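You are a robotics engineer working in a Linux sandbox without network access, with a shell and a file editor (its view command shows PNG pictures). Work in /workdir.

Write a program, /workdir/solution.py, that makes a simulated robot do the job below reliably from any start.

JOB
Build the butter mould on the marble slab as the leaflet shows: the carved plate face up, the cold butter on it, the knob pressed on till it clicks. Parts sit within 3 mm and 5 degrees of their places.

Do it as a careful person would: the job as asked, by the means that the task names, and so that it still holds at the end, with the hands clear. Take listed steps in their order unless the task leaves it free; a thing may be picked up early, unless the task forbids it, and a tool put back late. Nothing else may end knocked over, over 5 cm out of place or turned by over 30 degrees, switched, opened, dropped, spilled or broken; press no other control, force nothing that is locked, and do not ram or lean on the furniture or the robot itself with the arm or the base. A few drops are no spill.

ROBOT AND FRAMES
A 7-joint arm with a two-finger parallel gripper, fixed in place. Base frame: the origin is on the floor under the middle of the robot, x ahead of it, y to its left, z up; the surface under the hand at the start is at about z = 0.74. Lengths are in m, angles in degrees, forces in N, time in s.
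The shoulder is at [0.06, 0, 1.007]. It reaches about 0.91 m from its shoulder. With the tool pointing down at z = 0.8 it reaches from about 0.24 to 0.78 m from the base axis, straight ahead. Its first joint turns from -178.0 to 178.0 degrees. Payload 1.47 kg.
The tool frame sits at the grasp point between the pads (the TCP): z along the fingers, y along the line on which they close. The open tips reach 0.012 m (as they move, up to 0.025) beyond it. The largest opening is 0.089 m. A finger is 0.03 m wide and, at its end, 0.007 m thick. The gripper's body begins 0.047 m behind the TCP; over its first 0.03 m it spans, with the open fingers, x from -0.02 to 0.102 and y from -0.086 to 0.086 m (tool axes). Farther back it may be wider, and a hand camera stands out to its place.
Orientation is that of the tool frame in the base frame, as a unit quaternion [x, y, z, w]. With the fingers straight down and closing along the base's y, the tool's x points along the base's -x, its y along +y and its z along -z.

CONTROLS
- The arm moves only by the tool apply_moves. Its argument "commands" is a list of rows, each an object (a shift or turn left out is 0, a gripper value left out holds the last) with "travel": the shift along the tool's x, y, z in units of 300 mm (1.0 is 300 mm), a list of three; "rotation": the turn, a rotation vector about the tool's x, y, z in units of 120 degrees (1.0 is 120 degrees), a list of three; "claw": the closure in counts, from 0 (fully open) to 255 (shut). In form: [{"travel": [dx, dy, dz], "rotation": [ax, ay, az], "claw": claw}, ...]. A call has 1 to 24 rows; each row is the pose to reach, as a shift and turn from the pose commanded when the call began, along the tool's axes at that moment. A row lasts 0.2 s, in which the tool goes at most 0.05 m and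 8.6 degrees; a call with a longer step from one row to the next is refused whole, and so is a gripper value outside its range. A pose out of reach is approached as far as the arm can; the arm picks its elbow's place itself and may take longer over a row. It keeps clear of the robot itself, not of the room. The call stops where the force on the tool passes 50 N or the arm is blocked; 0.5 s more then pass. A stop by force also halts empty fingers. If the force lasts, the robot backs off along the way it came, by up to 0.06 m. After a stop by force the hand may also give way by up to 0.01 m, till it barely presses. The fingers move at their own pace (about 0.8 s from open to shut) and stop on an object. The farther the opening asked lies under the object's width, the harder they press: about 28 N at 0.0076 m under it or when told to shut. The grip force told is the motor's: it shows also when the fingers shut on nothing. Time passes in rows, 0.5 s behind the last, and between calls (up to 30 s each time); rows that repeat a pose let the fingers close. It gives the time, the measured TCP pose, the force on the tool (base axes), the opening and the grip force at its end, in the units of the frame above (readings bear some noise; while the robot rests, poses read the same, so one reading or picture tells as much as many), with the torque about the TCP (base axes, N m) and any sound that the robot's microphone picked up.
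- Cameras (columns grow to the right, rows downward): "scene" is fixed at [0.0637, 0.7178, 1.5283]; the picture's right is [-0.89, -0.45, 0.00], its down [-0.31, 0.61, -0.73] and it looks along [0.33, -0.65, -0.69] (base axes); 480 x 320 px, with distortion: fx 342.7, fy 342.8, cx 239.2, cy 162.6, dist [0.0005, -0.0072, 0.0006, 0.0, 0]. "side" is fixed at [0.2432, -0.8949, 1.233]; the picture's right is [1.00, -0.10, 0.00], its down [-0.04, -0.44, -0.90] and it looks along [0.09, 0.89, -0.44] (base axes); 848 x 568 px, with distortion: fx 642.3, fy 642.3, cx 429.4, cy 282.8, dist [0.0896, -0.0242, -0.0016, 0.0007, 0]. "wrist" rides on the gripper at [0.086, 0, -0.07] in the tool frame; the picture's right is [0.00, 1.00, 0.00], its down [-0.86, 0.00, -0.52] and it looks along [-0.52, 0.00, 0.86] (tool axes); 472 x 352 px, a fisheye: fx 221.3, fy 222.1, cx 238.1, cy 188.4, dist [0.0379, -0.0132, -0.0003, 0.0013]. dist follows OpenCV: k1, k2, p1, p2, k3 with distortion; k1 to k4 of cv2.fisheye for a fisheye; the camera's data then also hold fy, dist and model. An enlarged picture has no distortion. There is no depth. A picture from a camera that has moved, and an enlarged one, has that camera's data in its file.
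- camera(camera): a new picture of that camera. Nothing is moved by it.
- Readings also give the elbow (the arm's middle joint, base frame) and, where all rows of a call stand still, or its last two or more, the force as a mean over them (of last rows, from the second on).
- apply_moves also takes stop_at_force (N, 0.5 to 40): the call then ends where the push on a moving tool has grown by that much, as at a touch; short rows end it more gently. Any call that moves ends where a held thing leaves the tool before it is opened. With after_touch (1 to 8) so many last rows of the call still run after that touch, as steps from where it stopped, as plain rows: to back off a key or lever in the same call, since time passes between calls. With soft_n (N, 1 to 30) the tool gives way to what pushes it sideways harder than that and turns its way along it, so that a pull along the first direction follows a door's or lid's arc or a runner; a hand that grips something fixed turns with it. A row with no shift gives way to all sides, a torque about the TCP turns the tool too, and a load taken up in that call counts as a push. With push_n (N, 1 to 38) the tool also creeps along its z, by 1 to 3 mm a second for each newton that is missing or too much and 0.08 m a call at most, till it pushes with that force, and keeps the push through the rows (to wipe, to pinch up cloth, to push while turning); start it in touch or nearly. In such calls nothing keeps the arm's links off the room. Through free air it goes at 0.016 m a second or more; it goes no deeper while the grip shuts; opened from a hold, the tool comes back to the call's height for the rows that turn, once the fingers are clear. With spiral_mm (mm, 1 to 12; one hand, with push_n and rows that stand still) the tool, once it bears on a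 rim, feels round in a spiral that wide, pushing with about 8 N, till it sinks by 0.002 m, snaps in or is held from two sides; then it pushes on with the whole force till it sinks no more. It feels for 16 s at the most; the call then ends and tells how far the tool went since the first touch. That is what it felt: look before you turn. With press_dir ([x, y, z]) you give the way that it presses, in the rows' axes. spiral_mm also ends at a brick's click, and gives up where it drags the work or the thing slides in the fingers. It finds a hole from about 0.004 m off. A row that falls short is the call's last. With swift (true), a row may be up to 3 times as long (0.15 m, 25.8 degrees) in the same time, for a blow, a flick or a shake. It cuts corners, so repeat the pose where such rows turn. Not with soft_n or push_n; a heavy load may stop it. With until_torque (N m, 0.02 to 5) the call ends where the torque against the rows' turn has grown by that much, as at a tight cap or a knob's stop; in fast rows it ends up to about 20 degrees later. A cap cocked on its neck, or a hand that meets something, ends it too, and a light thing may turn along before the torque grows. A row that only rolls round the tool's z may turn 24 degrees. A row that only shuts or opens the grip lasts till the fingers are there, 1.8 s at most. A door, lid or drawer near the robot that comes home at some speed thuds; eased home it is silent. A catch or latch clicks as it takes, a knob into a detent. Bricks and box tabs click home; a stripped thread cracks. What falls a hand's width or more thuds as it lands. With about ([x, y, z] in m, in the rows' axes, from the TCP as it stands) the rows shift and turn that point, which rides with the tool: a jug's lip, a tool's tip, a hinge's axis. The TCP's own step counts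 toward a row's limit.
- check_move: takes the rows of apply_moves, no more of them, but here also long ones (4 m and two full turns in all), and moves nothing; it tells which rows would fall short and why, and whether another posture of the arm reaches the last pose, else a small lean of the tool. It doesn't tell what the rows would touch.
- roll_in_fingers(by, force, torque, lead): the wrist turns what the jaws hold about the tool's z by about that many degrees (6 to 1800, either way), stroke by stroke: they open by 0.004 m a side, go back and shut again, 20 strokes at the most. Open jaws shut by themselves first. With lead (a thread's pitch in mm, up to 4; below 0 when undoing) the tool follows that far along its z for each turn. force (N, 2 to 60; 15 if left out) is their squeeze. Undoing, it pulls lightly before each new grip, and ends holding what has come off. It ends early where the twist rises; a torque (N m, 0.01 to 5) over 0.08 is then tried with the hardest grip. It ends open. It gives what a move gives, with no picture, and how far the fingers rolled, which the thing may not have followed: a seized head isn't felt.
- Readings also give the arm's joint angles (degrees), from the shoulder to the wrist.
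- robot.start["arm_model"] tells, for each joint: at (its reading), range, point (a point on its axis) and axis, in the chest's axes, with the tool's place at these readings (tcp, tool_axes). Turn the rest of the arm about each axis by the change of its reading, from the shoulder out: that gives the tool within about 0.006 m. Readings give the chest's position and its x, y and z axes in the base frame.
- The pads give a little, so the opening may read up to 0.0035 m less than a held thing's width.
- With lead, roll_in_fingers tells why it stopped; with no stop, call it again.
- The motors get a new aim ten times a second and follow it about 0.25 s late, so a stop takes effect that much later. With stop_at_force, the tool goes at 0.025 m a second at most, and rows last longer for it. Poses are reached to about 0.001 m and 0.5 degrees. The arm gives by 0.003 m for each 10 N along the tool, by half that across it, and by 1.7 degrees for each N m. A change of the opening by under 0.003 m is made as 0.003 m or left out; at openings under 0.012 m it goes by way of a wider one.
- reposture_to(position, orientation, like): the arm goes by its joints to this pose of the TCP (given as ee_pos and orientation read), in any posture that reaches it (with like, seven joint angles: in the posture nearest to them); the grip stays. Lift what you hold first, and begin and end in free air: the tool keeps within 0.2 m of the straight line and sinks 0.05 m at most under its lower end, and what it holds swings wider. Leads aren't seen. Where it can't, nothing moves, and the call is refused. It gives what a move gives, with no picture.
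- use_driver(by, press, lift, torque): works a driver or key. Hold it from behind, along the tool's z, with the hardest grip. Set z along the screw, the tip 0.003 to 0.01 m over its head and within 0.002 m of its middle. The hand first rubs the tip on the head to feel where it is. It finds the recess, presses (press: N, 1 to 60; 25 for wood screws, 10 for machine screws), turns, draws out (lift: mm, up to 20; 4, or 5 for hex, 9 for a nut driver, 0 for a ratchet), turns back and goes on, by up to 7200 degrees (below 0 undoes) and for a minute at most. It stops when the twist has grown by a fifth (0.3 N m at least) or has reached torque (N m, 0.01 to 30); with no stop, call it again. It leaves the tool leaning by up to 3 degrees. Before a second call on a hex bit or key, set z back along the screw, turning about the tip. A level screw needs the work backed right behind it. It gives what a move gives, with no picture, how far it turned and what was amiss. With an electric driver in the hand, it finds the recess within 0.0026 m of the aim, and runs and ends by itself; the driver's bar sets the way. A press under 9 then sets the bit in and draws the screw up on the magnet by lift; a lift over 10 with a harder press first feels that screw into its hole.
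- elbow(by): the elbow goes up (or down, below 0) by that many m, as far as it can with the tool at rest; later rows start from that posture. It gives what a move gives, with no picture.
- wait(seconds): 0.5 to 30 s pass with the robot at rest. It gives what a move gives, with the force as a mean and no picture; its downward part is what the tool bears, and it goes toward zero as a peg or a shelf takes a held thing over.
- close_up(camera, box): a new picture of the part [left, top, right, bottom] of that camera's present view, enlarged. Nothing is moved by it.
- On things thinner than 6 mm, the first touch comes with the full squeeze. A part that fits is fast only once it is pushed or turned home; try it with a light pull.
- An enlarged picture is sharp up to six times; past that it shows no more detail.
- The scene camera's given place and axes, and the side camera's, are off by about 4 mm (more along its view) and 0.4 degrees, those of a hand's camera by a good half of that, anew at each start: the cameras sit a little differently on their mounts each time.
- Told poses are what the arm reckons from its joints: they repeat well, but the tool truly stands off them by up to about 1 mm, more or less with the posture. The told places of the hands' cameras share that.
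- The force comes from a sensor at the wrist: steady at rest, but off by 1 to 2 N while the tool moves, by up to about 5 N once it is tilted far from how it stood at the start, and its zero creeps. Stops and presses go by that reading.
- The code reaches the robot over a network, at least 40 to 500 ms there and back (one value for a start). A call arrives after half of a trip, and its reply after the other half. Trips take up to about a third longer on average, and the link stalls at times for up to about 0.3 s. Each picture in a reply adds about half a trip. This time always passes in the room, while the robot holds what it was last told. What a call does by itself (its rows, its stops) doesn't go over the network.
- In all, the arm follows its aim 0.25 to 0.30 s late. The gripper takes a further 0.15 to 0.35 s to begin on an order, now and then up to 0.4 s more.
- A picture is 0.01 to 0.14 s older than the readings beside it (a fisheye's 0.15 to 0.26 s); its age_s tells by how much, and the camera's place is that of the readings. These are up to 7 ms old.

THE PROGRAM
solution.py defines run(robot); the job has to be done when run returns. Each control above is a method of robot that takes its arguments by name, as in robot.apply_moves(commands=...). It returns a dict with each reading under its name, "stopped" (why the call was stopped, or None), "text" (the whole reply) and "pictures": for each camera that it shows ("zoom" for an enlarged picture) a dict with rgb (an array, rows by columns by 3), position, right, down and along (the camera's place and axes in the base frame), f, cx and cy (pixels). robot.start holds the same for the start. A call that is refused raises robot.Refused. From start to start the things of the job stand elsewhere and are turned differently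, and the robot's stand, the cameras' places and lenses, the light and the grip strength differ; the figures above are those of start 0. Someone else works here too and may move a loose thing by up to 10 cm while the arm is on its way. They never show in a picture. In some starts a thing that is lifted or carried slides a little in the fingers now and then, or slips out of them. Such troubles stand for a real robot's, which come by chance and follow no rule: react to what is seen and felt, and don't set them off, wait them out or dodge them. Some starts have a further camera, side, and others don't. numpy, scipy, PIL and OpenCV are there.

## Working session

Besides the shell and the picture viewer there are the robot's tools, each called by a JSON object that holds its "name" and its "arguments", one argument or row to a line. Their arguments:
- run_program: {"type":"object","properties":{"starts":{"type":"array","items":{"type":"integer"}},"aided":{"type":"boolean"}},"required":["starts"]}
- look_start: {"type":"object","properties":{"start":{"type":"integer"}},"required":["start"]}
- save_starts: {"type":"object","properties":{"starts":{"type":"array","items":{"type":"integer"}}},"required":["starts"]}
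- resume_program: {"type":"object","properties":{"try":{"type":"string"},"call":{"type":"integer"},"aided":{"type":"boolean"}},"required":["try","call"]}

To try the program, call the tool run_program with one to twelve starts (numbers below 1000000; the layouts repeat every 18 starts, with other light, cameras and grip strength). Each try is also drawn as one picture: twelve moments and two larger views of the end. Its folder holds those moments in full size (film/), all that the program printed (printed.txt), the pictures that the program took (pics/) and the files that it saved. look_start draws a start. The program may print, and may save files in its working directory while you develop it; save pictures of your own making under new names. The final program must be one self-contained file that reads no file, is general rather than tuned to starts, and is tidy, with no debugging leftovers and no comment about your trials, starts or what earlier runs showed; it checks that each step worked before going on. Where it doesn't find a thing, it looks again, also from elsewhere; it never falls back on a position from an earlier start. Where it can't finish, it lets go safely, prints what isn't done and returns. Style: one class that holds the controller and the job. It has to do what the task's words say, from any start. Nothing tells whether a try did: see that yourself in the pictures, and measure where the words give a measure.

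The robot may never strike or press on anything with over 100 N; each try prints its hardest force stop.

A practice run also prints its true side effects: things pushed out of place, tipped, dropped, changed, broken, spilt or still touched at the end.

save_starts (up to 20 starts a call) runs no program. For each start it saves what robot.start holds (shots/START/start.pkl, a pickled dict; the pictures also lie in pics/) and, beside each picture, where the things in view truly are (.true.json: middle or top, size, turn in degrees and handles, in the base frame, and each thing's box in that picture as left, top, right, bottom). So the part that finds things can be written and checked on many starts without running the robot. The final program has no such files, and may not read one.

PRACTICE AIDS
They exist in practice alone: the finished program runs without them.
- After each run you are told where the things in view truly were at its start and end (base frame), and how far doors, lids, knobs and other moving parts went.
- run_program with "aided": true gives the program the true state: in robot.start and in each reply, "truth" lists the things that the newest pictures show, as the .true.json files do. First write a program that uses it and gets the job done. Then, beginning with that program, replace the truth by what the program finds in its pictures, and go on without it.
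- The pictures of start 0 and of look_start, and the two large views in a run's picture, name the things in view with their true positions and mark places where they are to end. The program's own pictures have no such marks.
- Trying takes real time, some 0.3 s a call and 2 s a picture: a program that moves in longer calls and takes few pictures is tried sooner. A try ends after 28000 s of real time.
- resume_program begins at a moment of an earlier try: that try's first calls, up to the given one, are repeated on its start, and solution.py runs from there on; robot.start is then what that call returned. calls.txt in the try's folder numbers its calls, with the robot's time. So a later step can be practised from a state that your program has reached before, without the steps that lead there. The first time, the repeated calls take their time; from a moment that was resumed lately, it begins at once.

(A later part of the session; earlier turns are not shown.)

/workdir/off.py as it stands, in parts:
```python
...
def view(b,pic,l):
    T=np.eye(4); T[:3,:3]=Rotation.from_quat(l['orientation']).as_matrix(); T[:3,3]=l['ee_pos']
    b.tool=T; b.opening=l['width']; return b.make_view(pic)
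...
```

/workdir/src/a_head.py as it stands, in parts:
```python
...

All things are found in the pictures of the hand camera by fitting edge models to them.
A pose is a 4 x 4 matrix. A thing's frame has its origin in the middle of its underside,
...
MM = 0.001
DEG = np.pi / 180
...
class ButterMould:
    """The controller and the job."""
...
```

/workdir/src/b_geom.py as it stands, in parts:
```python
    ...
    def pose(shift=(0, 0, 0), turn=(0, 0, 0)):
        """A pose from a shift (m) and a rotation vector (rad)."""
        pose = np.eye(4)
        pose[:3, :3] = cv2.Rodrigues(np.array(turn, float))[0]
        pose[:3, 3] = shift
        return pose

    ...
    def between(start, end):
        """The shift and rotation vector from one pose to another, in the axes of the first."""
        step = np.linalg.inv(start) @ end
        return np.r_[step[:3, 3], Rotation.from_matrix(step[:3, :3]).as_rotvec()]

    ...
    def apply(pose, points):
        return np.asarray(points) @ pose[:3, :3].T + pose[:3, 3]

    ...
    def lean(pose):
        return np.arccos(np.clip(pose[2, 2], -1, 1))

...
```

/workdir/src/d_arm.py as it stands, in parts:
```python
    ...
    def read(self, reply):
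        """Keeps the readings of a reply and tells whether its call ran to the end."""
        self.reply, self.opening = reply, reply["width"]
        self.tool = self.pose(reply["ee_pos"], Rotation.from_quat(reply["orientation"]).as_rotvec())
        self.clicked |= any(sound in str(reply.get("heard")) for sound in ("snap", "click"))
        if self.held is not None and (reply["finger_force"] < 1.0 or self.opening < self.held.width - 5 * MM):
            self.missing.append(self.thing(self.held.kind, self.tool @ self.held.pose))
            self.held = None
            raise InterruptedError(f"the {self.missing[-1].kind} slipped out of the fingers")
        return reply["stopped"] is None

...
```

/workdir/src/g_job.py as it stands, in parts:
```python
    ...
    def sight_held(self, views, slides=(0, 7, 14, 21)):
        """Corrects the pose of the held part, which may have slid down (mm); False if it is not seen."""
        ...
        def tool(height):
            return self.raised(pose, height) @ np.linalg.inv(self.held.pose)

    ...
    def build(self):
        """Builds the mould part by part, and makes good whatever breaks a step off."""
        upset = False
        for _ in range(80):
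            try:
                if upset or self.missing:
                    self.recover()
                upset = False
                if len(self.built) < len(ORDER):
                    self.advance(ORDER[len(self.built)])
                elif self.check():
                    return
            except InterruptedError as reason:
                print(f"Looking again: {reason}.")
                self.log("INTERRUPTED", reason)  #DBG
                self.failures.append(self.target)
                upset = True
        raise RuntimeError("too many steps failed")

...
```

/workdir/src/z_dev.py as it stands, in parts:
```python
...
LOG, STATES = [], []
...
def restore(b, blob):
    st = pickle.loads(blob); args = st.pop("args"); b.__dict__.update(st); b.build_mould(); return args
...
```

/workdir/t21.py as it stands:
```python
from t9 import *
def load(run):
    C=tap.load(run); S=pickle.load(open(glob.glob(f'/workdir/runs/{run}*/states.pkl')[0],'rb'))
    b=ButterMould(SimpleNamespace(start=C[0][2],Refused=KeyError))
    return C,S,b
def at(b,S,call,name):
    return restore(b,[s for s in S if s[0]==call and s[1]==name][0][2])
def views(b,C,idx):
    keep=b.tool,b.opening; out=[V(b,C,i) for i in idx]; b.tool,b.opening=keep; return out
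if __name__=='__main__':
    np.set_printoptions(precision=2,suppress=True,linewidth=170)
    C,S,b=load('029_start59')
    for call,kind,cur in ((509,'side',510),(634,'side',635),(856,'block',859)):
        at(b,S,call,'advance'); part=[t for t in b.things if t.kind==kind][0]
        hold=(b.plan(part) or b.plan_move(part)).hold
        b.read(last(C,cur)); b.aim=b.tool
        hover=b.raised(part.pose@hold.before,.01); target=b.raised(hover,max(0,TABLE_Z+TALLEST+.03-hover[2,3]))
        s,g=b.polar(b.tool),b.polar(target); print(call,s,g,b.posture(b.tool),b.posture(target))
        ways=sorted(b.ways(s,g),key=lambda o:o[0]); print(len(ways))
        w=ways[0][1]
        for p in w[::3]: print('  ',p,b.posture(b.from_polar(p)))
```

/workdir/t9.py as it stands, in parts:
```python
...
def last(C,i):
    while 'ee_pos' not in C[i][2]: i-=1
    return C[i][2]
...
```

View /workdir/v/a.png

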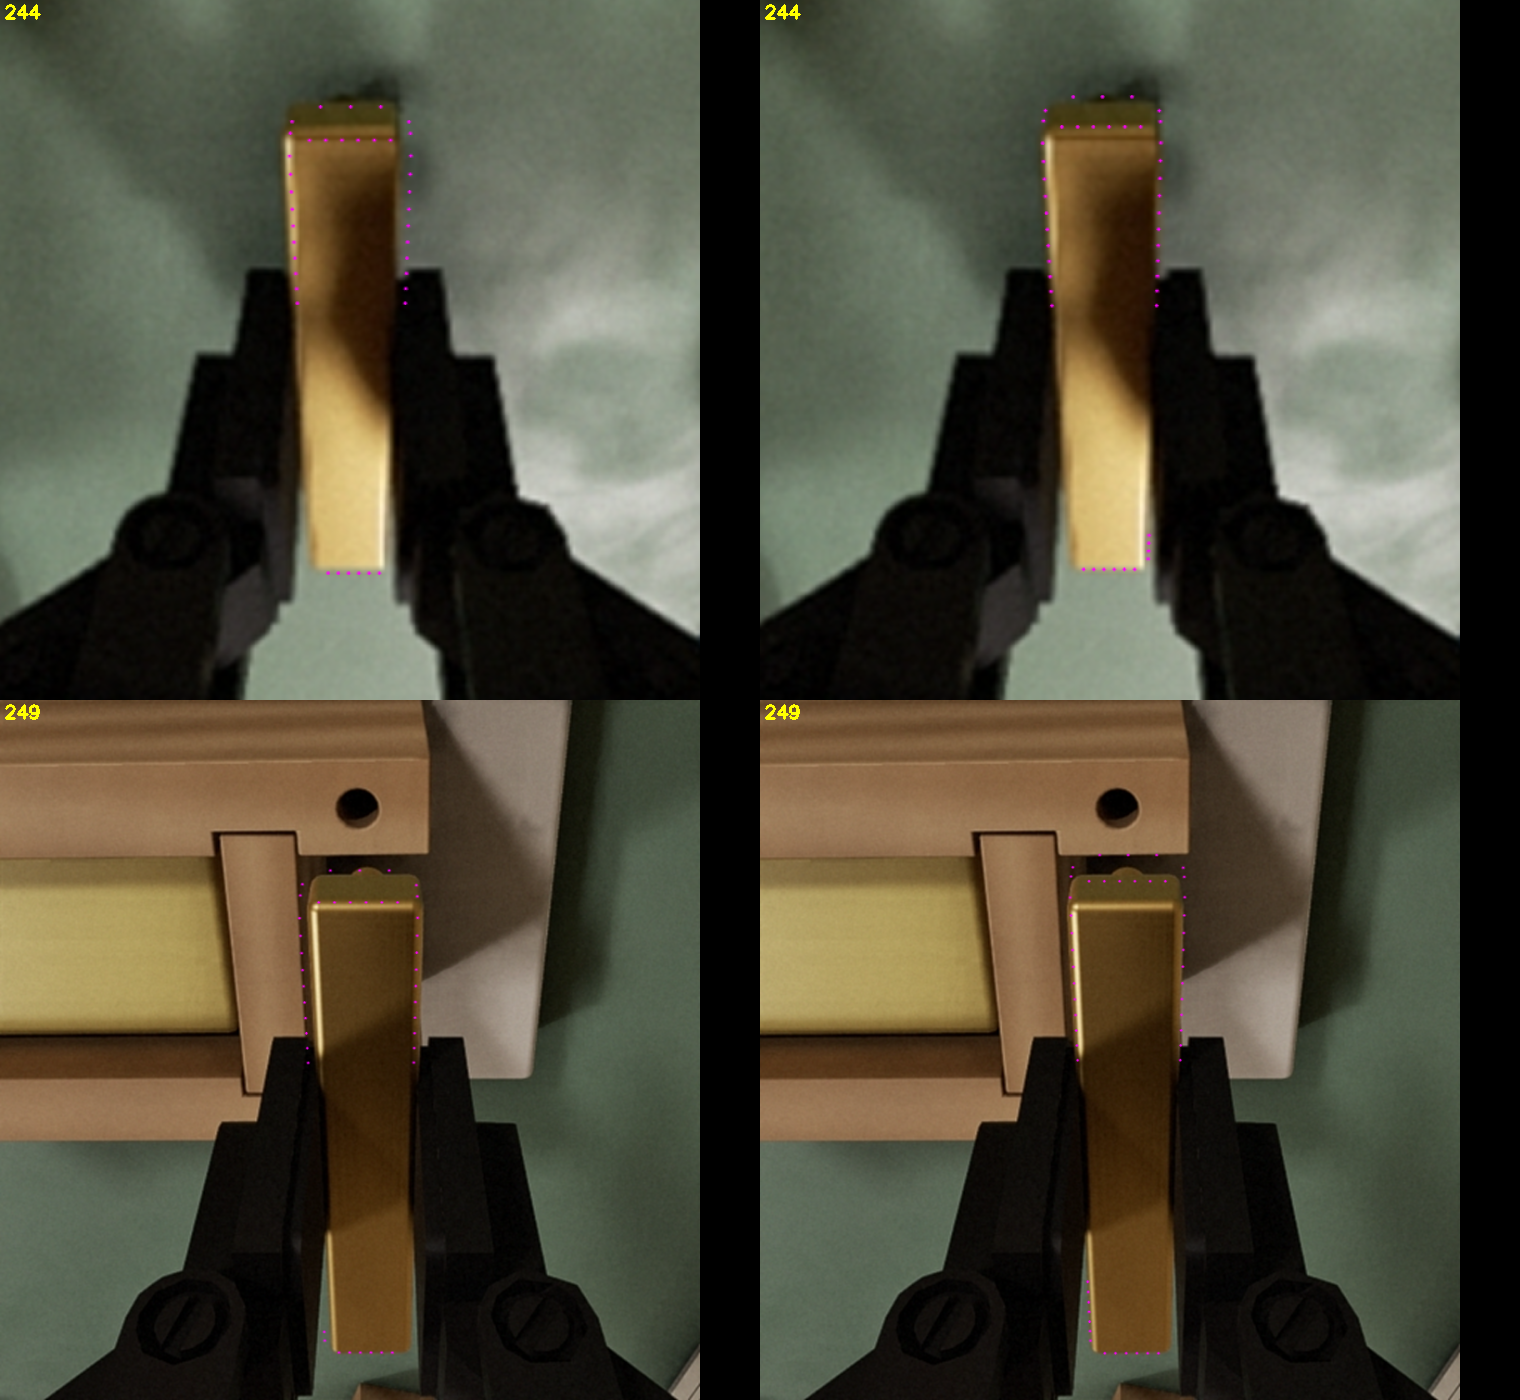

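```bash
cd /workdir && python3 - <<'E'
import glob,re,pickle,json
for f in sorted(glob.glob('runs/030_*/log.txt')):
    L=open(f).read().split('\n'); on=False
    print(f)
    out=[]
    for l in L:
        if ' PLAN ' in l or ' MOVE ' in l:
            if out: print('   ',' '.join(out)); out=[]
            on=' staple ' in l
        if on:
            m=re.match(r'\s*(\d+) held (\S+) \[(.*)\]',l)
            if m:
                v=[float(x) for x in m.group(3).split()]; out.append(f"H({v[0]:.1f},{v[1]:.1f},{v[2]:.1f},p{v[4]:.1f})")
            m=re.match(r'\s*(\d+) lowered (\S+) (\S+) (\S+)',l)
            if m: out.append(f"L{float(m.group(4)):.0f}")
    if out: print('   ',' '.join(out))
for i in range(18):
    t=json.load(open(glob.glob(f'shots/{i}/pics/*scene*.true.json')[0]))
    t=t if isinstance(t,list) else t.get('things',t)
    print(i,[(x['centre'][2],x['tilt']) for x in t if 'brass' in x['name']],[(x['centre'][2],x['tilt']) for x in t if 'cold' in x['name']])
E
```

```text
runs/030_start59/log.txt
    H(-0.8,0.4,-0.0,p0.2) H(0.4,0.5,-0.6,p-3.3) L7
    H(-1.6,-0.0,-2.3,p1.9) H(-0.3,-0.4,3.4,p3.2) L21 H(-0.7,-0.0,0.9,p1.6) L22 H(-1.0,0.0,0.4,p2.5) L24 H(0.4,-0.0,-7.9,p-4.2) L13 L13 H(-0.4,0.1,1.2,p1.9) L14 L14 H(-0.6,0.3,0.1,p1.7) L14 L13 H(-0.5,-0.2,0.2,p1.2) L14 L13 H(-0.6,-0.1,0.4,p1.6) L14 L13 H(-0.2,0.1,0.6,p1.5) L14 L14 H(-2.2,0.1,-0.8,p0.9) H(1.3,-0.1,-0.8,p1.3) H(2.6,-0.8,3.5,p-3.0)
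    H(-1.0,-1.6,-1.2,p0.9) H(4.4,0.8,0.9,p4.5) L20 H(-6.6,-0.1,2.4,p0.1) L7
runs/030_start61/log.txt
    H(0.1,-1.2,-0.9,p-0.2) H(3.1,1.8,-1.2,p-1.8) L14 L5
    H(-0.5,-1.1,0.3,p-0.1) H(0.9,1.9,0.8,p0.3) L8
runs/030_start62/log.txt
    H(0.6,-0.7,-0.5,p-0.6) H(1.4,0.4,-1.3,p-1.0) L5
    H(1.2,-1.5,-0.8,p-0.5) H(3.4,1.1,-2.8,p-3.3) L3
runs/030_start63/log.txt
    H(0.2,1.1,0.1,p1.1) H(-2.7,0.8,-1.8,p0.5) L6
    H(-0.0,-0.4,-0.3,p-0.3) H(0.3,-1.2,-2.7,p-1.9) L4
runs/030_start64/log.txt
    H(0.8,-0.4,-0.5,p-1.6) H(-0.2,-0.1,-2.1,p-2.8) L7
    H(0.5,0.0,-0.5,p-1.1) H(-0.3,-0.9,-1.4,p-2.7) L7
runs/030_start65/log.txt
    H(0.2,-1.4,-1.0,p-1.2) H(2.6,-0.7,0.3,p-3.9) L18 H(-0.9,0.3,-2.1,p2.4) L15 L14 H(0.2,0.7,0.4,p-1.4) L5
    H(0.3,1.7,-1.1,p3.2) H(0.4,0.0,1.4,p-1.3) L8
runs/030_start66/log.txt
    H(1.1,-0.1,-0.9,p-0.9) H(0.6,-0.9,-1.1,p-2.0) L5
    H(-0.8,0.3,0.3,p-0.2) H(1.3,-1.3,-0.2,p-0.2) L7
runs/030_start67/log.txt
    H(0.8,-0.4,-0.4,p-0.8) H(-1.6,-0.2,-1.1,p1.0) L6
    H(-0.5,0.9,-1.9,p1.5) H(-3.9,-1.4,-2.5,p1.6) L14 L14 H(0.0,0.0,0.8,p0.9) L15 H(-0.6,0.3,-1.1,p0.5) L14 L13 H(-0.3,-0.3,-0.0,p2.0) L14 L13 H(-1.1,0.2,0.3,p1.1) L14 L13 H(-1.4,-1.4,-0.9,p2.4) L14 L13 H(-1.3,0.4,-0.4,p1.9) L13 L12 H(0.2,-0.4,1.2,p2.0) L13 L13 H(-0.3,-0.2,-0.3,p0.4) L13 L12 H(-0.2,0.5,0.7,p1.5) H(0.3,0.4,-0.5,p-0.1) H(0.8,0.6,2.6,p-2.4)
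    H(-0.1,-1.5,-0.4,p-1.1) H(2.7,0.0,-3.0,p-3.7) L4
runs/030_start68/log.txt
    H(-0.2,-1.3,0.4,p-0.1) H(1.0,1.4,-1.9,p-4.1) L6
    H(-0.3,0.8,1.2,p0.2) H(-3.5,-2.2,-0.1,p-0.2)
    H(-0.8,-0.5,-1.3,p-0.5) H(0.7,0.6,1.2,p0.6)
    H(1.1,0.2,-1.2,p-1.4) H(0.8,0.3,-0.8,p-1.0) L6
runs/030_start69/log.txt
    H(-1.3,-0.0,0.3,p0.1) H(2.0,-0.0,0.0,p-6.0) L8
    H(-1.3,-0.9,-1.2,p0.3) H(-0.3,0.1,-0.1,p0.1)
    H(-1.4,-0.2,-2.3,p-1.0) H(0.3,-0.7,0.6,p0.3)
    H(0.8,-0.3,0.3,p0.8)
    H(-0.5,0.5,1.4,p0.3) H(0.1,-2.7,-1.2,p-0.2)
    H(-0.9,-1.1,-0.0,p-0.1) H(0.7,-0.1,-0.2,p-0.0)
    H(-0.9,-0.7,-0.6,p0.4) H(-1.9,0.6,-1.7,p1.3) L4
runs/030_start70/log.txt
    H(-0.4,-0.7,-0.7,p-0.2) H(-0.3,0.2,1.2,p1.2) L16 H(-0.9,-0.2,-0.8,p-0.5) L15 H(0.3,0.2,0.0,p0.2) L7
    H(0.1,-1.4,-0.0,p-0.8) H(-1.8,-1.1,-0.9,p-2.9) L6
runs/030_start71/log.txt
    H(0.3,0.2,-0.8,p-1.1) H(0.5,-0.2,-0.7,p-0.8) L6
    H(0.1,0.8,-0.1,p-0.8) H(-0.9,-0.8,-0.8,p-1.8) L17 H(-0.0,0.4,0.4,p-1.9) L18 H(13.3,-0.4,6.9,p-23.8) L21 H(-1.1,0.3,-8.8,p-0.0) L14 L13 H(0.6,0.0,-4.3,p0.2) L15 H(-0.3,-0.2,1.6,p-0.3) L17 H(0.3,0.2,1.0,p-0.2) L18 H(0.1,-0.3,0.3,p0.2) L18 H(-0.3,0.2,-0.2,p-0.1) L18 H(0.0,0.2,0.2,p-0.1) H(0.2,0.0,1.0,p0.2) H(3.3,-0.4,1.0,p0.2)
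    H(0.3,-0.0,-1.1,p0.5) H(-1.3,0.1,-0.8,p0.8) L4
0 [(0.752, 0), (0.752, 0)] [(0.765, 5)]
1 [(0.752, 0), (0.752, 0)] [(0.767, 0)]
2 [(0.752, 0), (0.752, 0)] [(0.766, 6)]
3 [(0.752, 0), (0.756, 5)] [(0.761, 0)]
4 [(0.752, 0), (0.752, 0)] [(0.765, 9)]
5 [(0.756, 5), (0.752, 0)] [(0.761, 0)]
6 [(0.752, 0), (0.752, 0)] [(0.766, 6)]
7 [(0.756, 10), (0.752, 0)] [(0.766, 8)]
8 [(0.752, 0), (0.752, 0)] [(0.761, 0)]
9 [(0.752, 0), (0.752, 0)] [(0.765, 4)]
10 [(0.752, 0), (0.752, 0)] [(0.761, 0)]
11 [(0.752, 0), (0.752, 0)] [(0.761, 0)]
12 [(0.752, 0), (0.752, 0)] [(0.764, 7)]
13 [(0.752, 0), (0.752, 0)] [(0.767, 6)]
14 [(0.752, 0), (0.752, 0)] [(0.767, 0)]
15 [(0.752, 0), (0.752, 0)] [(0.766, 6)]
16 [(0.752, 0), (0.752, 0)] [(0.766, 6)]
17 [(0.752, 0), (0.752, 0)] [(0.767, 6)]
```

```bash
cd /workdir && ls -d runs/02[5-9]* runs/03* | tr '\n' ' '; cat > t25.py <<'E'
# collects staple holds with truth
from t21 import *
import os
data=[]
for d in sorted(glob.glob('runs/02[6-9]_*')+glob.glob('runs/030_*')):
    run=os.path.basename(d)
    if not os.path.exists(d+'/states.pkl'): continue
    try: C,S,b=load(run)
    except Exception as e: print(run,'skip',e); continue
    if 'truth' not in C[0][2]: continue
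    cur=None
    for l in open(d+'/log.txt').read().split('\n'):
        m=re.match(r'\s*(\d+) (PLAN|MOVE) (\w+) \S+ \[(.*?)\]',l)
        if m:
            cur=None
            if m.group(2)=='PLAN' and m.group(3)=='staple':
                v=np.array(m.group(4).split(),float)*np.repeat([MM,DEG],3)
                blob=[s for s in S if s[0]==int(m.group(1)) and s[1]=='advance']
                if not blob: continue
                cur=dict(run=run,grasp=b.pose(v[:3],v[3:]),state=blob[-1][2],sights=[],start=C[0][2]); data.append(cur)
        if 'INTERRUPTED' in l: cur=None
        m=re.match(r'\s*(\d+) held (\S+) \[(.*)\]',l)
        if m and cur is not None:
            n=int(m.group(1)); idx=[n] if C[n][0]=='camera' else [n-1,n]
            ts=[t for t in C[n][2].get('truth',[]) if 'brass' in t['name']]
            r=last(C,n); t=min(ts,key=lambda t:np.linalg.norm(np.subtract(t['centre'],r['ee_pos']))) if ts else None
            cur['sights'].append(dict(n=n,pics=[list(C[i][2]['pictures'].values())[0] for i in idx],reply={k:r[k] for k in('orientation','ee_pos','width')},truth=t,old=(float(m.group(2)),m.group(3))))
data=[d for d in data if d['sights']]
print(len(data),sum(len(d['sights']) for d in data))
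pickle.dump(data,open('staples.pkl','wb'))
E
OMP_NUM_THREADS=1 python3 t25.py; ls -la staples.pkl
```

```text
runs/025_start56 runs/026_start56 runs/027_start56 runs/028_start56 runs/029_start54 runs/029_start55 runs/029_start57 runs/029_start58 runs/029_start59 runs/029_start60 runs/030_start59 runs/030_start61 runs/030_start62 runs/030_start63 runs/030_start64 runs/030_start65 runs/030_start66 runs/030_start67 runs/030_start68 runs/030_start69 runs/030_start70 runs/030_start71 runs/031_start64 40 139
-rw-r--r-- 1 agent agent 176737599 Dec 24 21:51 staples.pkl
```

```bash
cd /workdir && cat > t26.py <<'E'
from t21 import *
np.set_printoptions(precision=1,suppress=True,linewidth=170)
D=pickle.load(open('staples.pkl','rb'))
def setup(d):
    b=ButterMould(SimpleNamespace(start=d['start'],Refused=KeyError)); restore(b,d['state'])
    b.held=SimpleNamespace(kind='staple',pose=np.linalg.inv(d['grasp']),width=.014); return b
def evaluate(show=True,limit=4,patch=None):
    errs=[]
    for h,d in enumerate(D):
        b=setup(d); nominal=b.held.pose.copy(); line=f"{h:2d} {d['run'][1:3]}_{d['run'][-2:]} "
        if patch: patch(b)
        for k,s in enumerate(d['sights'][:limit]):
            vs=[view(b,p,s['reply']) for p in s['pics']]
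            ok=b.sight_held(vs,(0,)) if k==0 else b.sight_held(vs)
            N=b.tool@nominal; mid=(0,0,.0125); t=s['truth']
            e=b.apply(np.linalg.inv(nominal)@b.held.pose,mid)-mid; p=b.between(nominal,b.held.pose)[4]/DEG
            tr=b.apply(np.linalg.inv(N),t['centre'])-mid if t else e*np.nan
            tilt=b.lean(b.tool@b.held.pose)/DEG
            errs.append([*(e-tr)*1000,tilt-t['tilt'] if t else np.nan])
            line+=f"| {s['n']} {LOG[-1].split()[2][:4]} x{e[0]*1000:+.1f}({tr[0]*1000:+.1f}) z{e[2]*1000:+.1f}({tr[2]*1000:+.1f}) p{p:+.1f} t{tilt:.0f}({t['tilt'] if t else '?'}) "
        if show: print(line,flush=True)
    errs=np.array(errs); print('rms',np.sqrt(np.nanmean(errs**2,0)).round(2).tolist(),'bad',(np.abs(errs)>(2,2,2.5,2.5)).sum(0),len(errs))
if __name__=='__main__': evaluate()
E
OMP_NUM_THREADS=1 python3 t26.py
```

```text
 0 29_54 | 295 0.86 x-0.8(-2.0) z+0.3(+1.5) p-0.6 t2(0) | 300 0.89 x-0.4(-2.2) z+0.5(+1.2) p+0.1 t1(1) 
 1 29_54 | 321 0.85 x-0.8(+1.9) z-0.3(+1.4) p+0.5 t1(1) | 326 0.87 x-1.7(+1.9) z-2.1(+0.6) p+2.5 t2(1) 
 2 29_57 | 225 0.85 x+1.9(+6.3) z+2.2(+8.1) p+0.4 t4(1) | 230 0.87 x+3.0(+5.7) z+3.0(+7.4) p-0.3 t1(3) | 236 0.90 x+3.1(+6.3) z+3.1(+8.0) p-0.0 t0(2) | 241 0.90 x+2.9(+6.1) z+2.9(+7.9) p-0.0 t1(2) 
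 3 29_57 | 334 0.84 x-0.7(-1.9) z+0.3(+1.5) p-0.2 t1(0) | 339 0.91 x+0.6(-1.8) z-0.7(+2.2) p-1.0 t1(1) | 345 0.91 x+0.6(-2.4) z-0.7(+2.2) p-1.0 t0(1) | 350 0.89 x-1.0(-1.6) z+1.3(+2.8) p+0.1 t1(1) 
 4 29_57 | 369 0.84 x-0.8(-1.9) z+0.8(+1.8) p+0.7 t6(5) | 374 0.88 x-1.9(-1.3) z-0.0(+1.4) p-0.9 t2(1) 
 5 29_58 | 259 0.88 x+0.7(+1.4) z+1.0(+1.7) p-0.8 t5(5) | 263 0.90 x-0.2(+1.7) z+0.0(+0.8) p+0.1 t1(1) 
 6 29_58 | 327 0.80 x+0.2(-6.8) z+1.4(+9.1) p+0.1 t5(0) | 332 0.88 x-1.5(-6.6) z+4.5(+8.8) p+1.8 t1(4) | 338 0.87 x-2.2(-6.5) z+4.8(+8.7) p+2.3 t0(2) | 343 0.86 x-1.9(-7.0) z+4.3(+9.0) p+1.7 t1(2) 
 7 29_58 | 430 0.87 x-1.3(-1.6) z+0.1(-0.3) p-0.1 t0(0) | 434 0.9 x+1.4(-1.4) z-4.0(-2.8) p-0.8 t2(1) 
 8 29_59 | 815 0.87 x-0.7(+0.3) z+0.9(+1.5) p+0.3 t5(6) | 821 0.91 x+1.8(-0.2) z-0.6(+1.2) p-1.1 t2(1) 
 9 29_59 | 841 0.86 x-0.7(+1.2) z-1.5(+0.7) p+1.1 t2(0) | 846 0.86 x+0.1(+0.7) z+1.7(+0.4) p+2.6 t1(1) | 852 0.90 x-0.5(+0.8) z-1.4(+0.2) p+1.4 t2(3) 
10 29_60 | 186 0.85 x-0.5(+1.6) z-1.2(+1.2) p+0.6 t2(2) | 190 0.89 x+0.2(+1.7) z+0.0(+1.0) p-0.1 t1(2) 
11 29_60 | 211 0.86 x-0.8(+1.0) z+1.0(+1.7) p+0.2 t2(2) | 216 0.83 x-1.3(+1.1) z-1.4(-2.5) p-1.5 t2(1) | 221 0.89 x+2.3(+1.0) z-3.2(-2.9) p-0.4 t1(1) 
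12 30_59 | 193 0.86 x-0.7(+0.7) z-0.1(+0.4) p+0.2 t5(6) | 199 0.88 x-1.1(+1.0) z-0.6(+0.0) p-3.1 t3(1) 
13 30_59 | 218 0.86 x-1.1(+1.8) z-2.3(+0.1) p+1.9 t2(1) | 223 0.86 x-0.7(+1.5) z+1.1(-0.6) p+5.1 t3(2) | 228 0.86 x-0.9(+0.6) z+2.0(-0.9) p+6.8 t2(5) | 232 0.85 x-1.2(+1.0) z+2.5(-0.6) p+9.1 t3(6) 
14 30_59 | 305 0.87 x-0.8(-1.1) z-1.2(+0.2) p+0.8 t0(1) | 309 0.84 x+4.6(-1.3) z-0.4(-0.1) p+5.4 t4(1) | 314 0.84 x-1.8(-0.7) z+2.6(-0.7) p+5.5 t0(5) 
15 30_61 | 242 0.85 x+0.0(+2.6) z-0.9(-1.0) p-0.3 t3(2) | 247 0.88 x+2.7(+2.2) z-2.1(-1.7) p-2.0 t2(2) 
16 30_61 | 272 0.80 x-0.6(-0.3) z+0.3(+2.0) p-0.1 t7(6) | 277 0.87 x+0.5(-0.9) z+1.1(+1.9) p+0.0 t0(1) 
17 30_62 | 294 0.83 x+0.5(-0.0) z-0.5(-0.3) p-0.6 t1(1) | 299 0.90 x+1.6(+0.4) z-1.8(-0.7) p-1.7 t1(1) 
18 30_62 | 318 0.89 x+0.5(+0.0) z-0.8(-0.8) p-1.2 t0(0) | 323 0.89 x+3.9(-0.2) z-3.7(-0.6) p-3.8 t3(0) 
19 30_63 | 218 0.85 x+0.4(-1.5) z+0.0(+0.0) p+1.1 t2(1) | 223 0.88 x-2.2(-1.7) z-1.7(-0.5) p+1.5 t1(1) 
20 30_63 | 243 0.86 x-0.1(-0.9) z-0.3(+0.4) p-0.3 t2(2) | 249 0.89 x-0.3(-2.1) z-2.9(-0.3) p-2.1 t2(1) 
21 30_64 | 193 0.85 x+0.4(-0.5) z-0.4(-1.1) p-1.6 t3(1) | 198 0.91 x-0.4(-0.0) z-2.5(-1.6) p-4.5 t3(2) 
22 30_64 | 219 0.87 x+0.2(-0.7) z-0.4(-0.6) p-1.0 t3(2) | 224 0.91 x-0.6(-0.3) z-1.9(-0.9) p-3.8 t3(2) 
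23 30_65 | 197 0.86 x-0.1(-1.0) z-0.9(-0.8) p-1.1 t1(0) | 202 0.90 x+1.6(-0.2) z-0.6(-0.4) p-5.1 t4(1) | 207 0.91 x+1.5(-0.2) z-2.8(-0.2) p-2.6 t2(5) | 212 0.89 x+1.4(-0.5) z-2.5(+0.7) p-4.0 t1(1) 
24 30_65 | 232 0.87 x+1.0(+0.6) z-1.0(-0.3) p+3.1 t1(1) | 237 0.91 x+1.3(+0.5) z+0.4(-0.5) p+1.9 t1(1) 
25 30_66 | 194 0.86 x+0.7(-1.2) z-0.7(+0.2) p-0.7 t1(0) | 199 0.89 x+1.0(-0.8) z-2.0(+0.1) p-2.9 t2(0) 
26 30_66 | 218 0.84 x-0.8(-0.1) z+0.3(+0.3) p-0.2 t2(2) | 223 0.88 x+0.4(-0.0) z+0.1(+0.3) p-0.4 t0(0) 
27 30_67 | 220 0.87 x+0.6(-0.3) z-0.4(-0.3) p-0.7 t1(2) | 225 0.88 x-0.7(-1.0) z-1.4(-0.6) p+0.2 t1(1) 
28 30_67 | 244 0.85 x-0.2(-1.4) z-1.8(-0.4) p+1.5 t2(1) | 249 0.88 x-3.8(-1.5) z-4.3(-0.3) p+3.1 t2(1) | 255 0.80 x-3.7(-2.0) z-3.6(+0.2) p+4.1 t1(1) | 259 0.88 x-4.1(-1.3) z-4.5(-0.8) p+4.5 t0(3) 
29 30_67 | 335 0.86 x-0.1(+0.4) z-0.7(+0.3) p-1.2 t0(1) | 340 0.86 x+0.6(+0.7) z-0.9(-0.3) p-1.6 t0(1) 
30 30_68 | 330 0.88 x-0.4(-0.2) z+0.4(+0.6) p-0.3 t3(3) | 335 0.86 x-0.7(+0.8) z-0.8(+0.0) p-3.6 t3(0) 
31 30_68 | 397 0.84 x+0.8(+2.2) z-1.2(-0.6) p-1.4 t1(2) | 402 0.88 x+1.4(+0.9) z-2.0(-0.6) p-2.4 t1(2) 
32 30_69 | 297 0.84 x-0.4(-0.6) z+0.1(+0.3) p+0.7 t2(2) | 303 0.85 x-0.7(+0.0) z-1.0(+0.5) p-4.0 t4(0) 
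33 30_69 | 365 0.83 x+0.9(+0.4) z+0.2(+0.2) p+0.9 t1(1) 
34 30_69 | 444 0.86 x-0.8(-0.0) z-0.6(+0.7) p+0.4 t1(0) | 448 0.88 x-2.3(-0.9) z-2.2(-1.8) p+1.7 t1(1) 
35 30_70 | 256 0.84 x-0.4(-0.9) z-0.7(+0.3) p-0.2 t6(7) | 261 0.90 x-0.4(-1.2) z+0.4(-0.1) p+1.0 t1(1) | 266 0.9 x-1.5(-0.5) z-0.4(+0.1) p+0.5 t1(1) | 270 0.90 x-1.2(-1.1) z-0.3(-0.2) p+0.6 t0(1) 
36 30_70 | 290 0.87 x-0.1(-0.5) z+0.0(+0.8) p-0.8 t1(0) | 294 0.86 x-2.5(-1.2) z-0.9(+0.7) p-3.7 t3(1) 
37 30_71 | 235 0.84 x+0.0(+1.8) z-0.8(-0.3) p-1.1 t2(1) | 240 0.91 x+0.4(+1.2) z-1.4(-1.2) p-1.9 t1(1) 
38 30_71 | 259 0.85 x-0.0(+1.1) z-0.2(-0.2) p-0.9 t3(3) | 264 0.75 x-1.3(+1.3) z-1.0(-0.3) p-2.6 t2(1) | 269 0.75 x-1.8(+1.1) z-0.6(-0.8) p-4.5 t2(1) | 273 0.78 x+5.9(+0.9) z+5.9(-0.7) p-28.3 t24(3) 
39 30_71 | 342 0.84 x+0.3(-0.9) z-1.1(-0.3) p+0.6 t1(1) | 346 0.89 x-0.8(-0.7) z-1.9(-0.9) p+1.3 t1(1) 
rms [2.13, 1.01, 2.2, 2.61] bad [28  1 22 14] 98
```

```bash
cd /workdir && cat src/f_find.py
```

```text
    # ------------------------------------------------------------------ finding lost things

    def members(self):
        return [self.thing(part.kind, self.mould.pose @ part.seat) for part in self.built]

    def traces(self, views, low, high, cell):
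        """What the views show of unknown things in the room over a patch of the counter.

        For each cell, by layer, row and column: how well the views agree on a warm colour that no
        known thing accounts for, and a 3 x 3 matrix that rates the direction of an edge through it.
        """
        layers = np.arange(0, SEARCH_HEIGHT, cell)
        size = self.grid(low, high, cell, 0.0).shape[1::-1]
        traces = np.zeros((len(layers), size[1], size[0], 10), np.float32)
        ground = self.grid(low - 0.2, high + 0.2, cell / 2, 0.0)
        coarse, slab = ground[1::3, 1::3], self.thing("slab", self.mould.pose)
        known = [thing for thing in self.things + self.members() if thing.kind != "tile"]

        def spread_out(mask):
            return cv2.resize(mask.reshape(coarse.shape[:2]).astype(np.float32), ground.shape[1::-1])

        for view in views:
            eye, points = self.camera_pose(view)[:3, 3], coarse.reshape(-1, 3)
            pixels, inside = self.project(view, ground)
            inside = inside * spread_out(self.in_sight(view, points, ()))
            behind = [self.hidden(points, eye, thing.pose, self.models[thing.kind].bulk, 2.5 * MM)
                      for thing in [slab, *known]]
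            warmth = cv2.remap(view.colours, pixels, None, cv2.INTER_LINEAR)[..., :2].sum(-1)
            claim = np.interp(warmth, (0.1, 0.24, 0.38), (-2.5, 0, 1)) * inside
            claim *= spread_out(self.on_counter(points, 0.01) & ~np.any(behind[1:], axis=0))
            low_claim = np.maximum(claim, -2.5 * spread_out(~behind[0]))

            features = cv2.remap(view.features, pixels, None, cv2.INTER_LINEAR)
            level = np.stack([cv2.Sobel(features, -1, *order) / 4 for order in ((1, 0), (0, 1))], axis=-1)
            rising = np.einsum("rcki,rci->rck", level, (ground - eye)[..., :2] / (eye[2] - TABLE_Z))
            normals = np.concatenate([level, rising[..., None]], axis=-1).astype(np.float32)
            strength = (normals ** 2).sum((-1, -2))[..., None, None]
            edges = (strength * np.eye(3) - 3 * normals.swapaxes(-1, -2) @ normals) / (strength + 0.15 ** 2)
            edges = cv2.GaussianBlur(edges.reshape(*inside.shape, 9) * inside[..., None], (0, 0), 1.3)

            images = [np.dstack([first, edges]).astype(np.float32) for first in (low_claim, claim)]
            for layer, height in zip(traces, layers):
                scale = (eye[2] - TABLE_Z) / (eye[2] - TABLE_Z - height)
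                corner = (eye[:2] + (low[:2] - eye[:2]) * scale - ground[0, 0, :2]) / (cell / 2)
                layer += cv2.warpAffine(images[int(height > SIZE["slab"][2] * MM)], np.c_[2 * scale * np.eye(2), corner],
                                        size, flags=cv2.INTER_LINEAR | cv2.WARP_INVERSE_MAP) / len(views)

        places = np.stack([self.grid(low, high, cell, height) for height in layers])
        for thing in self.obstacles():
            local = self.apply(np.linalg.inv(thing.pose), places)
            for first, last in self.models[thing.kind].boxes:
                traces[((local > first) & (local < last)).all(-1), 0] = -2
        return traces

    def likely_poses(self, lost, views, spot):
        """Poses in any attitude round a spot in which a lost part suits the traces, the best first."""
        model, cell, low = self.models[lost.kind], 3 * MM, np.r_[spot[:2] - SEARCH_REACH, TABLE_Z]
        traces = self.traces(views, low, spot + SEARCH_REACH, cell)
        traces = np.pad(traces, ((1, 1), (1, 1), (1, 1), (0, 0)))
        traces[0, ..., 0] = -2
        middle = model.size * UP / 2
        body = self.skin(model.boxes + [[2 * MM], [-2 * MM]], 4 * MM)
        body = self.random.choice(body, 70) - middle
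        edges = self.random.choice(np.flatnonzero(model.radii < 4 * MM), 90)

        def sample(channels, points, places, turns):
            cells = np.rint((places[:, None] + points @ turns.swapaxes(1, 2) - low) / cell).astype(int) + 1
            cells = np.clip(cells[..., ::-1], 0, np.subtract(traces.shape[:3], 1))
            return traces[cells[..., 0], cells[..., 1], cells[..., 2], channels]

        def score(places, turns):
            tangents = model.tangents[edges] @ turns.swapaxes(1, 2)
            matrices = sample(slice(1, None), model.points[edges] - middle, places, turns).reshape(len(places), -1, 3, 3)
            lines = np.maximum(np.einsum("npi,npij,npj->np", tangents, matrices, tangents), 0)
            return sample(0, body, places, turns).mean(1) + 3 * lines.mean(1)

        cells = np.argwhere(traces[..., 0] > -0.1)
        places = low + (cells[:, ::-1] - 1) * cell
        nearness = np.exp(-0.5 * (np.linalg.norm(places - self.middle(lost), axis=1) / 0.05) ** 2)
        chances = np.maximum(traces[(*cells.T, 0)], 0) ** 3 + 0.005 * nearness + 1e-6
        count, kept = 30000, 400
        places = self.random.choice(places, count, p=chances / chances.sum())
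        turns = (Rotation.from_rotvec(self.random.normal(size=(count, 3)) * self.random.choice((0, 0.3, 2), (count, 1)))
                 * Rotation.from_rotvec(self.random.uniform(-np.pi, np.pi, (count, 1)) * UP)
                 * Rotation.from_rotvec(self.random.choice(FACES, count) * DEG)).as_matrix()
        scores = np.concatenate([score(places[k:k + 3000], turns[k:k + 3000]) for k in range(0, count, 3000)])
        best = scores.argsort()[-kept:]
        places, turns, scores = places[best], turns[best], scores[best]
        levers = np.array([np.delete(model.size, axis).max() / 2 for axis in range(3)])
        for step in np.geomspace(0.012, 0.002, 300):
            change = self.random.normal(size=(2, kept, 3)) * step * (self.random.random((2, kept, 3)) < 0.4)
            new_places = places + (turns @ change[0, ..., None])[..., 0]
            new_turns = turns @ Rotation.from_rotvec(change[1] / levers).as_matrix()
            new_scores = score(new_places, new_turns)
            better = new_scores > scores - step
            places[better], turns[better], scores[better] = new_places[better], new_turns[better], new_scores[better]

        poses, shapes = [], []
        for index in scores.argsort()[::-1]:
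            shape = np.r_[places[index], (np.abs(turns[index]) * model.size / 2).ravel()]
            if len(poses) < 8 and all(np.abs(shape - other).max() > 6 * MM for other in shapes):
                poses.append(self.pose(places[index], Rotation.from_matrix(turns[index]).as_rotvec()) @ self.pose(-middle))
                shapes.append(shape)
        return poses

    def strays(self, views):
        """The spots on the counter where the views show most of things that are not known."""
        cell, low, high = 8 * MM, self.counter.min(0), self.counter.max(0)
        warm = np.maximum(self.traces(views, low, high, cell)[:8, ..., 0], 0).sum(0)
        grid, warm, spots = self.grid(low, high, cell, 0.02), cv2.GaussianBlur(warm, (0, 0), 1.5), []
        warm *= self.on_counter(grid) & (np.linalg.norm((grid - self.shoulder)[..., :2], axis=-1) < FARTHEST)
        while len(spots) < 3 and warm.max() > 0.05:
            spots.append(grid.reshape(-1, 3)[warm.argmax()])
            warm[np.linalg.norm(grid - spots[-1], axis=-1) < 0.1] = 0
        return spots

    def fit_anyhow(self, thing, views):
        """The best fit near a thing's pose, or near one in which it takes up much the same room."""
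        kind, others = thing.kind, [other for other in self.obstacles() if other.kind != "tile"]
        turns = {"side": [np.pi * UP], "staple": [np.pi * ALONG], "block": [np.pi * ALONG]}.get(kind, [])
        guesses = [thing.pose] + [self.turned(thing, turn) for turn in turns]
        if kind == "knob":
            attitudes = [(0, 0), (0, 180)] + [(yaw, 75) for yaw in range(0, 360, 30)]
            level = [self.pose(self.middle(thing), yaw * DEG * UP) @ self.pose(turn=(0, lean * DEG, 0)) for yaw, lean in attitudes]
            guesses += [pose @ self.pose(-self.models[kind].size * UP / 2) for pose in level]
        spread = (8, 8, 8, 10, 10, 0.1 if kind == "knob" else 10)
        best = max((self.fit(kind, guess, views, spread, others, 7 * MM) for guess in guesses), key=lambda fit: fit.merit)
        return self.fit(kind, best.pose, views, spread, others, 3 * MM)

    def attitude(self, thing, lost, views):
        """Of the poses that look alike, the one that a lost part has most likely come to."""
        kind = thing.kind
        if kind == "knob":
            towards = thing.pose[2, :2] if abs(thing.pose[2, 2]) < 0.95 else np.cross(UP, thing.pose[:3, 3]) @ thing.pose[:3, :2]
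            return thing.pose @ self.pose(turn=np.arctan2(towards[1], towards[0]) * UP)
        poses = [thing.pose] + [self.turned(thing, np.pi * np.eye(3)[axis]) for axis in SYMMETRY.get(kind, ())]
        thing.pose = max(poses, key=lambda pose: 3 * pose[2, 2] + pose[:3, :3].ravel() @ lost.pose[:3, :3].ravel())
        if kind == "plate" and self.lean(thing.pose) < 45 * DEG:
            colours = self.face_colours(thing, views, self.obstacles())
            if len(colours) and not self.carved(colours):
                return self.turned(thing, np.pi * ALONG)
        return thing.pose

    @staticmethod
    def sureness(fit):
        return fit.support * fit.samples / (fit.samples + 30)

    def locate(self, lost, views, spot):
        """Seeks a lost thing in views of a spot, makes sure of it from close by, and tells if it was found."""
        kind, known = lost.kind, self.obstacles()
        guesses = [lost.pose, *self.candidates(kind, views, spot - SEARCH_REACH, spot + SEARCH_REACH, 2, known),
                   *self.likely_poses(lost, views, spot)]
        fits = [self.fit_anyhow(self.thing(kind, guess), views) for guess in guesses]
        self.log("locate", kind, *[f"{fit.support:.2f}/{fit.merit:.0f}" for fit in fits])  #DBG
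        fits = [fit for fit in fits if fit.support > 0.4 and not any(self.overlap(fit, other) for other in known)]
        for _ in range(2):
            if not fits:
                break
            fits.sort(key=self.sureness, reverse=True)
            near = [np.linalg.norm(self.middle(fit) - self.middle(fits[0])) < 0.03 for fit in fits]
            close = self.circle(self.middle(fits[0]), ALL_ROUND, 0.24, fits[0]) or views
            rivals = itertools.islice(itertools.compress(fits, near), 4)
            found = max((self.fit_anyhow(fit, close) for fit in rivals), key=self.sureness)
            self.log("located", kind, found.support, found.samples, self.middle(found) / MM, found.pose[2, :3])  #DBG
            if found.support > 0.58:
                self.things.append(self.thing(kind, self.attitude(found, lost, close)))
                return True
            fits = [fit for fit, tried in zip(fits, near) if not tried and fit.support > 0.6]
        return False

    def search(self, lost, views, spot):
        """Finds a lost thing: near a spot, else wherever the counter shows something unknown."""
        def spots():
            yield self.middle(lost)
            yield from self.strays(views)
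            yield from self.strays(self.sweep(0))

        if self.locate(lost, views, spot):
            return
        if lost.kind not in ORDER:
            self.things.append(lost)
        elif not any(self.locate(lost, self.circle(other, BETWEEN, 0.3) or views, other) for other in spots()):
            raise RuntimeError(f"the {lost.kind} was not found")

    def review_things(self, views, kinds):
        """Counts the loose things of some kinds as missing that the views ought to show and do not."""
        for thing in [thing for thing in self.things if thing.kind in kinds]:
            others = [other for other in self.obstacles(thing) if other.kind != "tile"]
            fitted = self.fit(thing.kind, thing.pose, views, np.minimum(self.spread(thing), 2), others, 4 * MM)
            distance = min((np.linalg.norm(view.told[:3, 3] - thing.pose[:3, 3]) for view in views), default=1)
            self.log("  review", thing.kind, fitted.samples, fitted.support, distance)  #DBG
            if distance < 0.5 and fitted.samples > 0.25 * len(self.models[thing.kind].points) and fitted.support < 0.4:
                self.things = self.obstacles(thing, self.mould)
                self.missing.append(thing)

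    def review_mould(self, views):
        """Finds the mould again, and counts its parts as loose from the first one that is out of place."""
        spread = (5, 5, 0.3, 0.1, 0.1, 3)
        fitted = self.best_fit("mould", [self.mould.pose], views, spread, self.things)
        if fitted.support < 0.4:
            place = self.mould.pose[:3, 3]
            slabs = self.candidates("slab", views, place - 0.3, place + 0.3, 2, [])
            guesses = [slab @ self.pose(turn=np.pi * UP * (slab[:3, 0] @ self.mould.pose[:3, 0] < 0)) for slab in slabs]
            fitted = self.best_fit("mould", [self.mould.pose, *guesses], views, spread, self.things, 12 * MM)
        if fitted.support < 0.25:
            raise RuntimeError("the slab is not to be seen")
        self.mould.pose = fitted.pose
        for index, member in enumerate(self.built):
            kept = self.fit_member(member, views, self.things, (0.3, 0.3, 0.3, 0.1, 0.1, 0.1), MM)
            fitted = self.fit_member(member, views, self.things, (2, 2, 1, 1, 1, 2), 4 * MM)
            off, height = self.misfit(fitted.pose, member.slot)
            self.log("  member", member.kind, fitted.samples, kept.support, fitted.support, off, height)  #DBG
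            shifted = fitted.support > kept.support + 0.15 and (off > LEEWAY[member.kind] + 0.4 or abs(height) > 2.5)
            if fitted.samples > 60 and (shifted or max(kept.support, fitted.support) < 0.4):
                first, *later = self.members()[index:]
                self.missing.append(first)
                self.things += later
                del self.built[index:]
                self.build_mould()
                return
```

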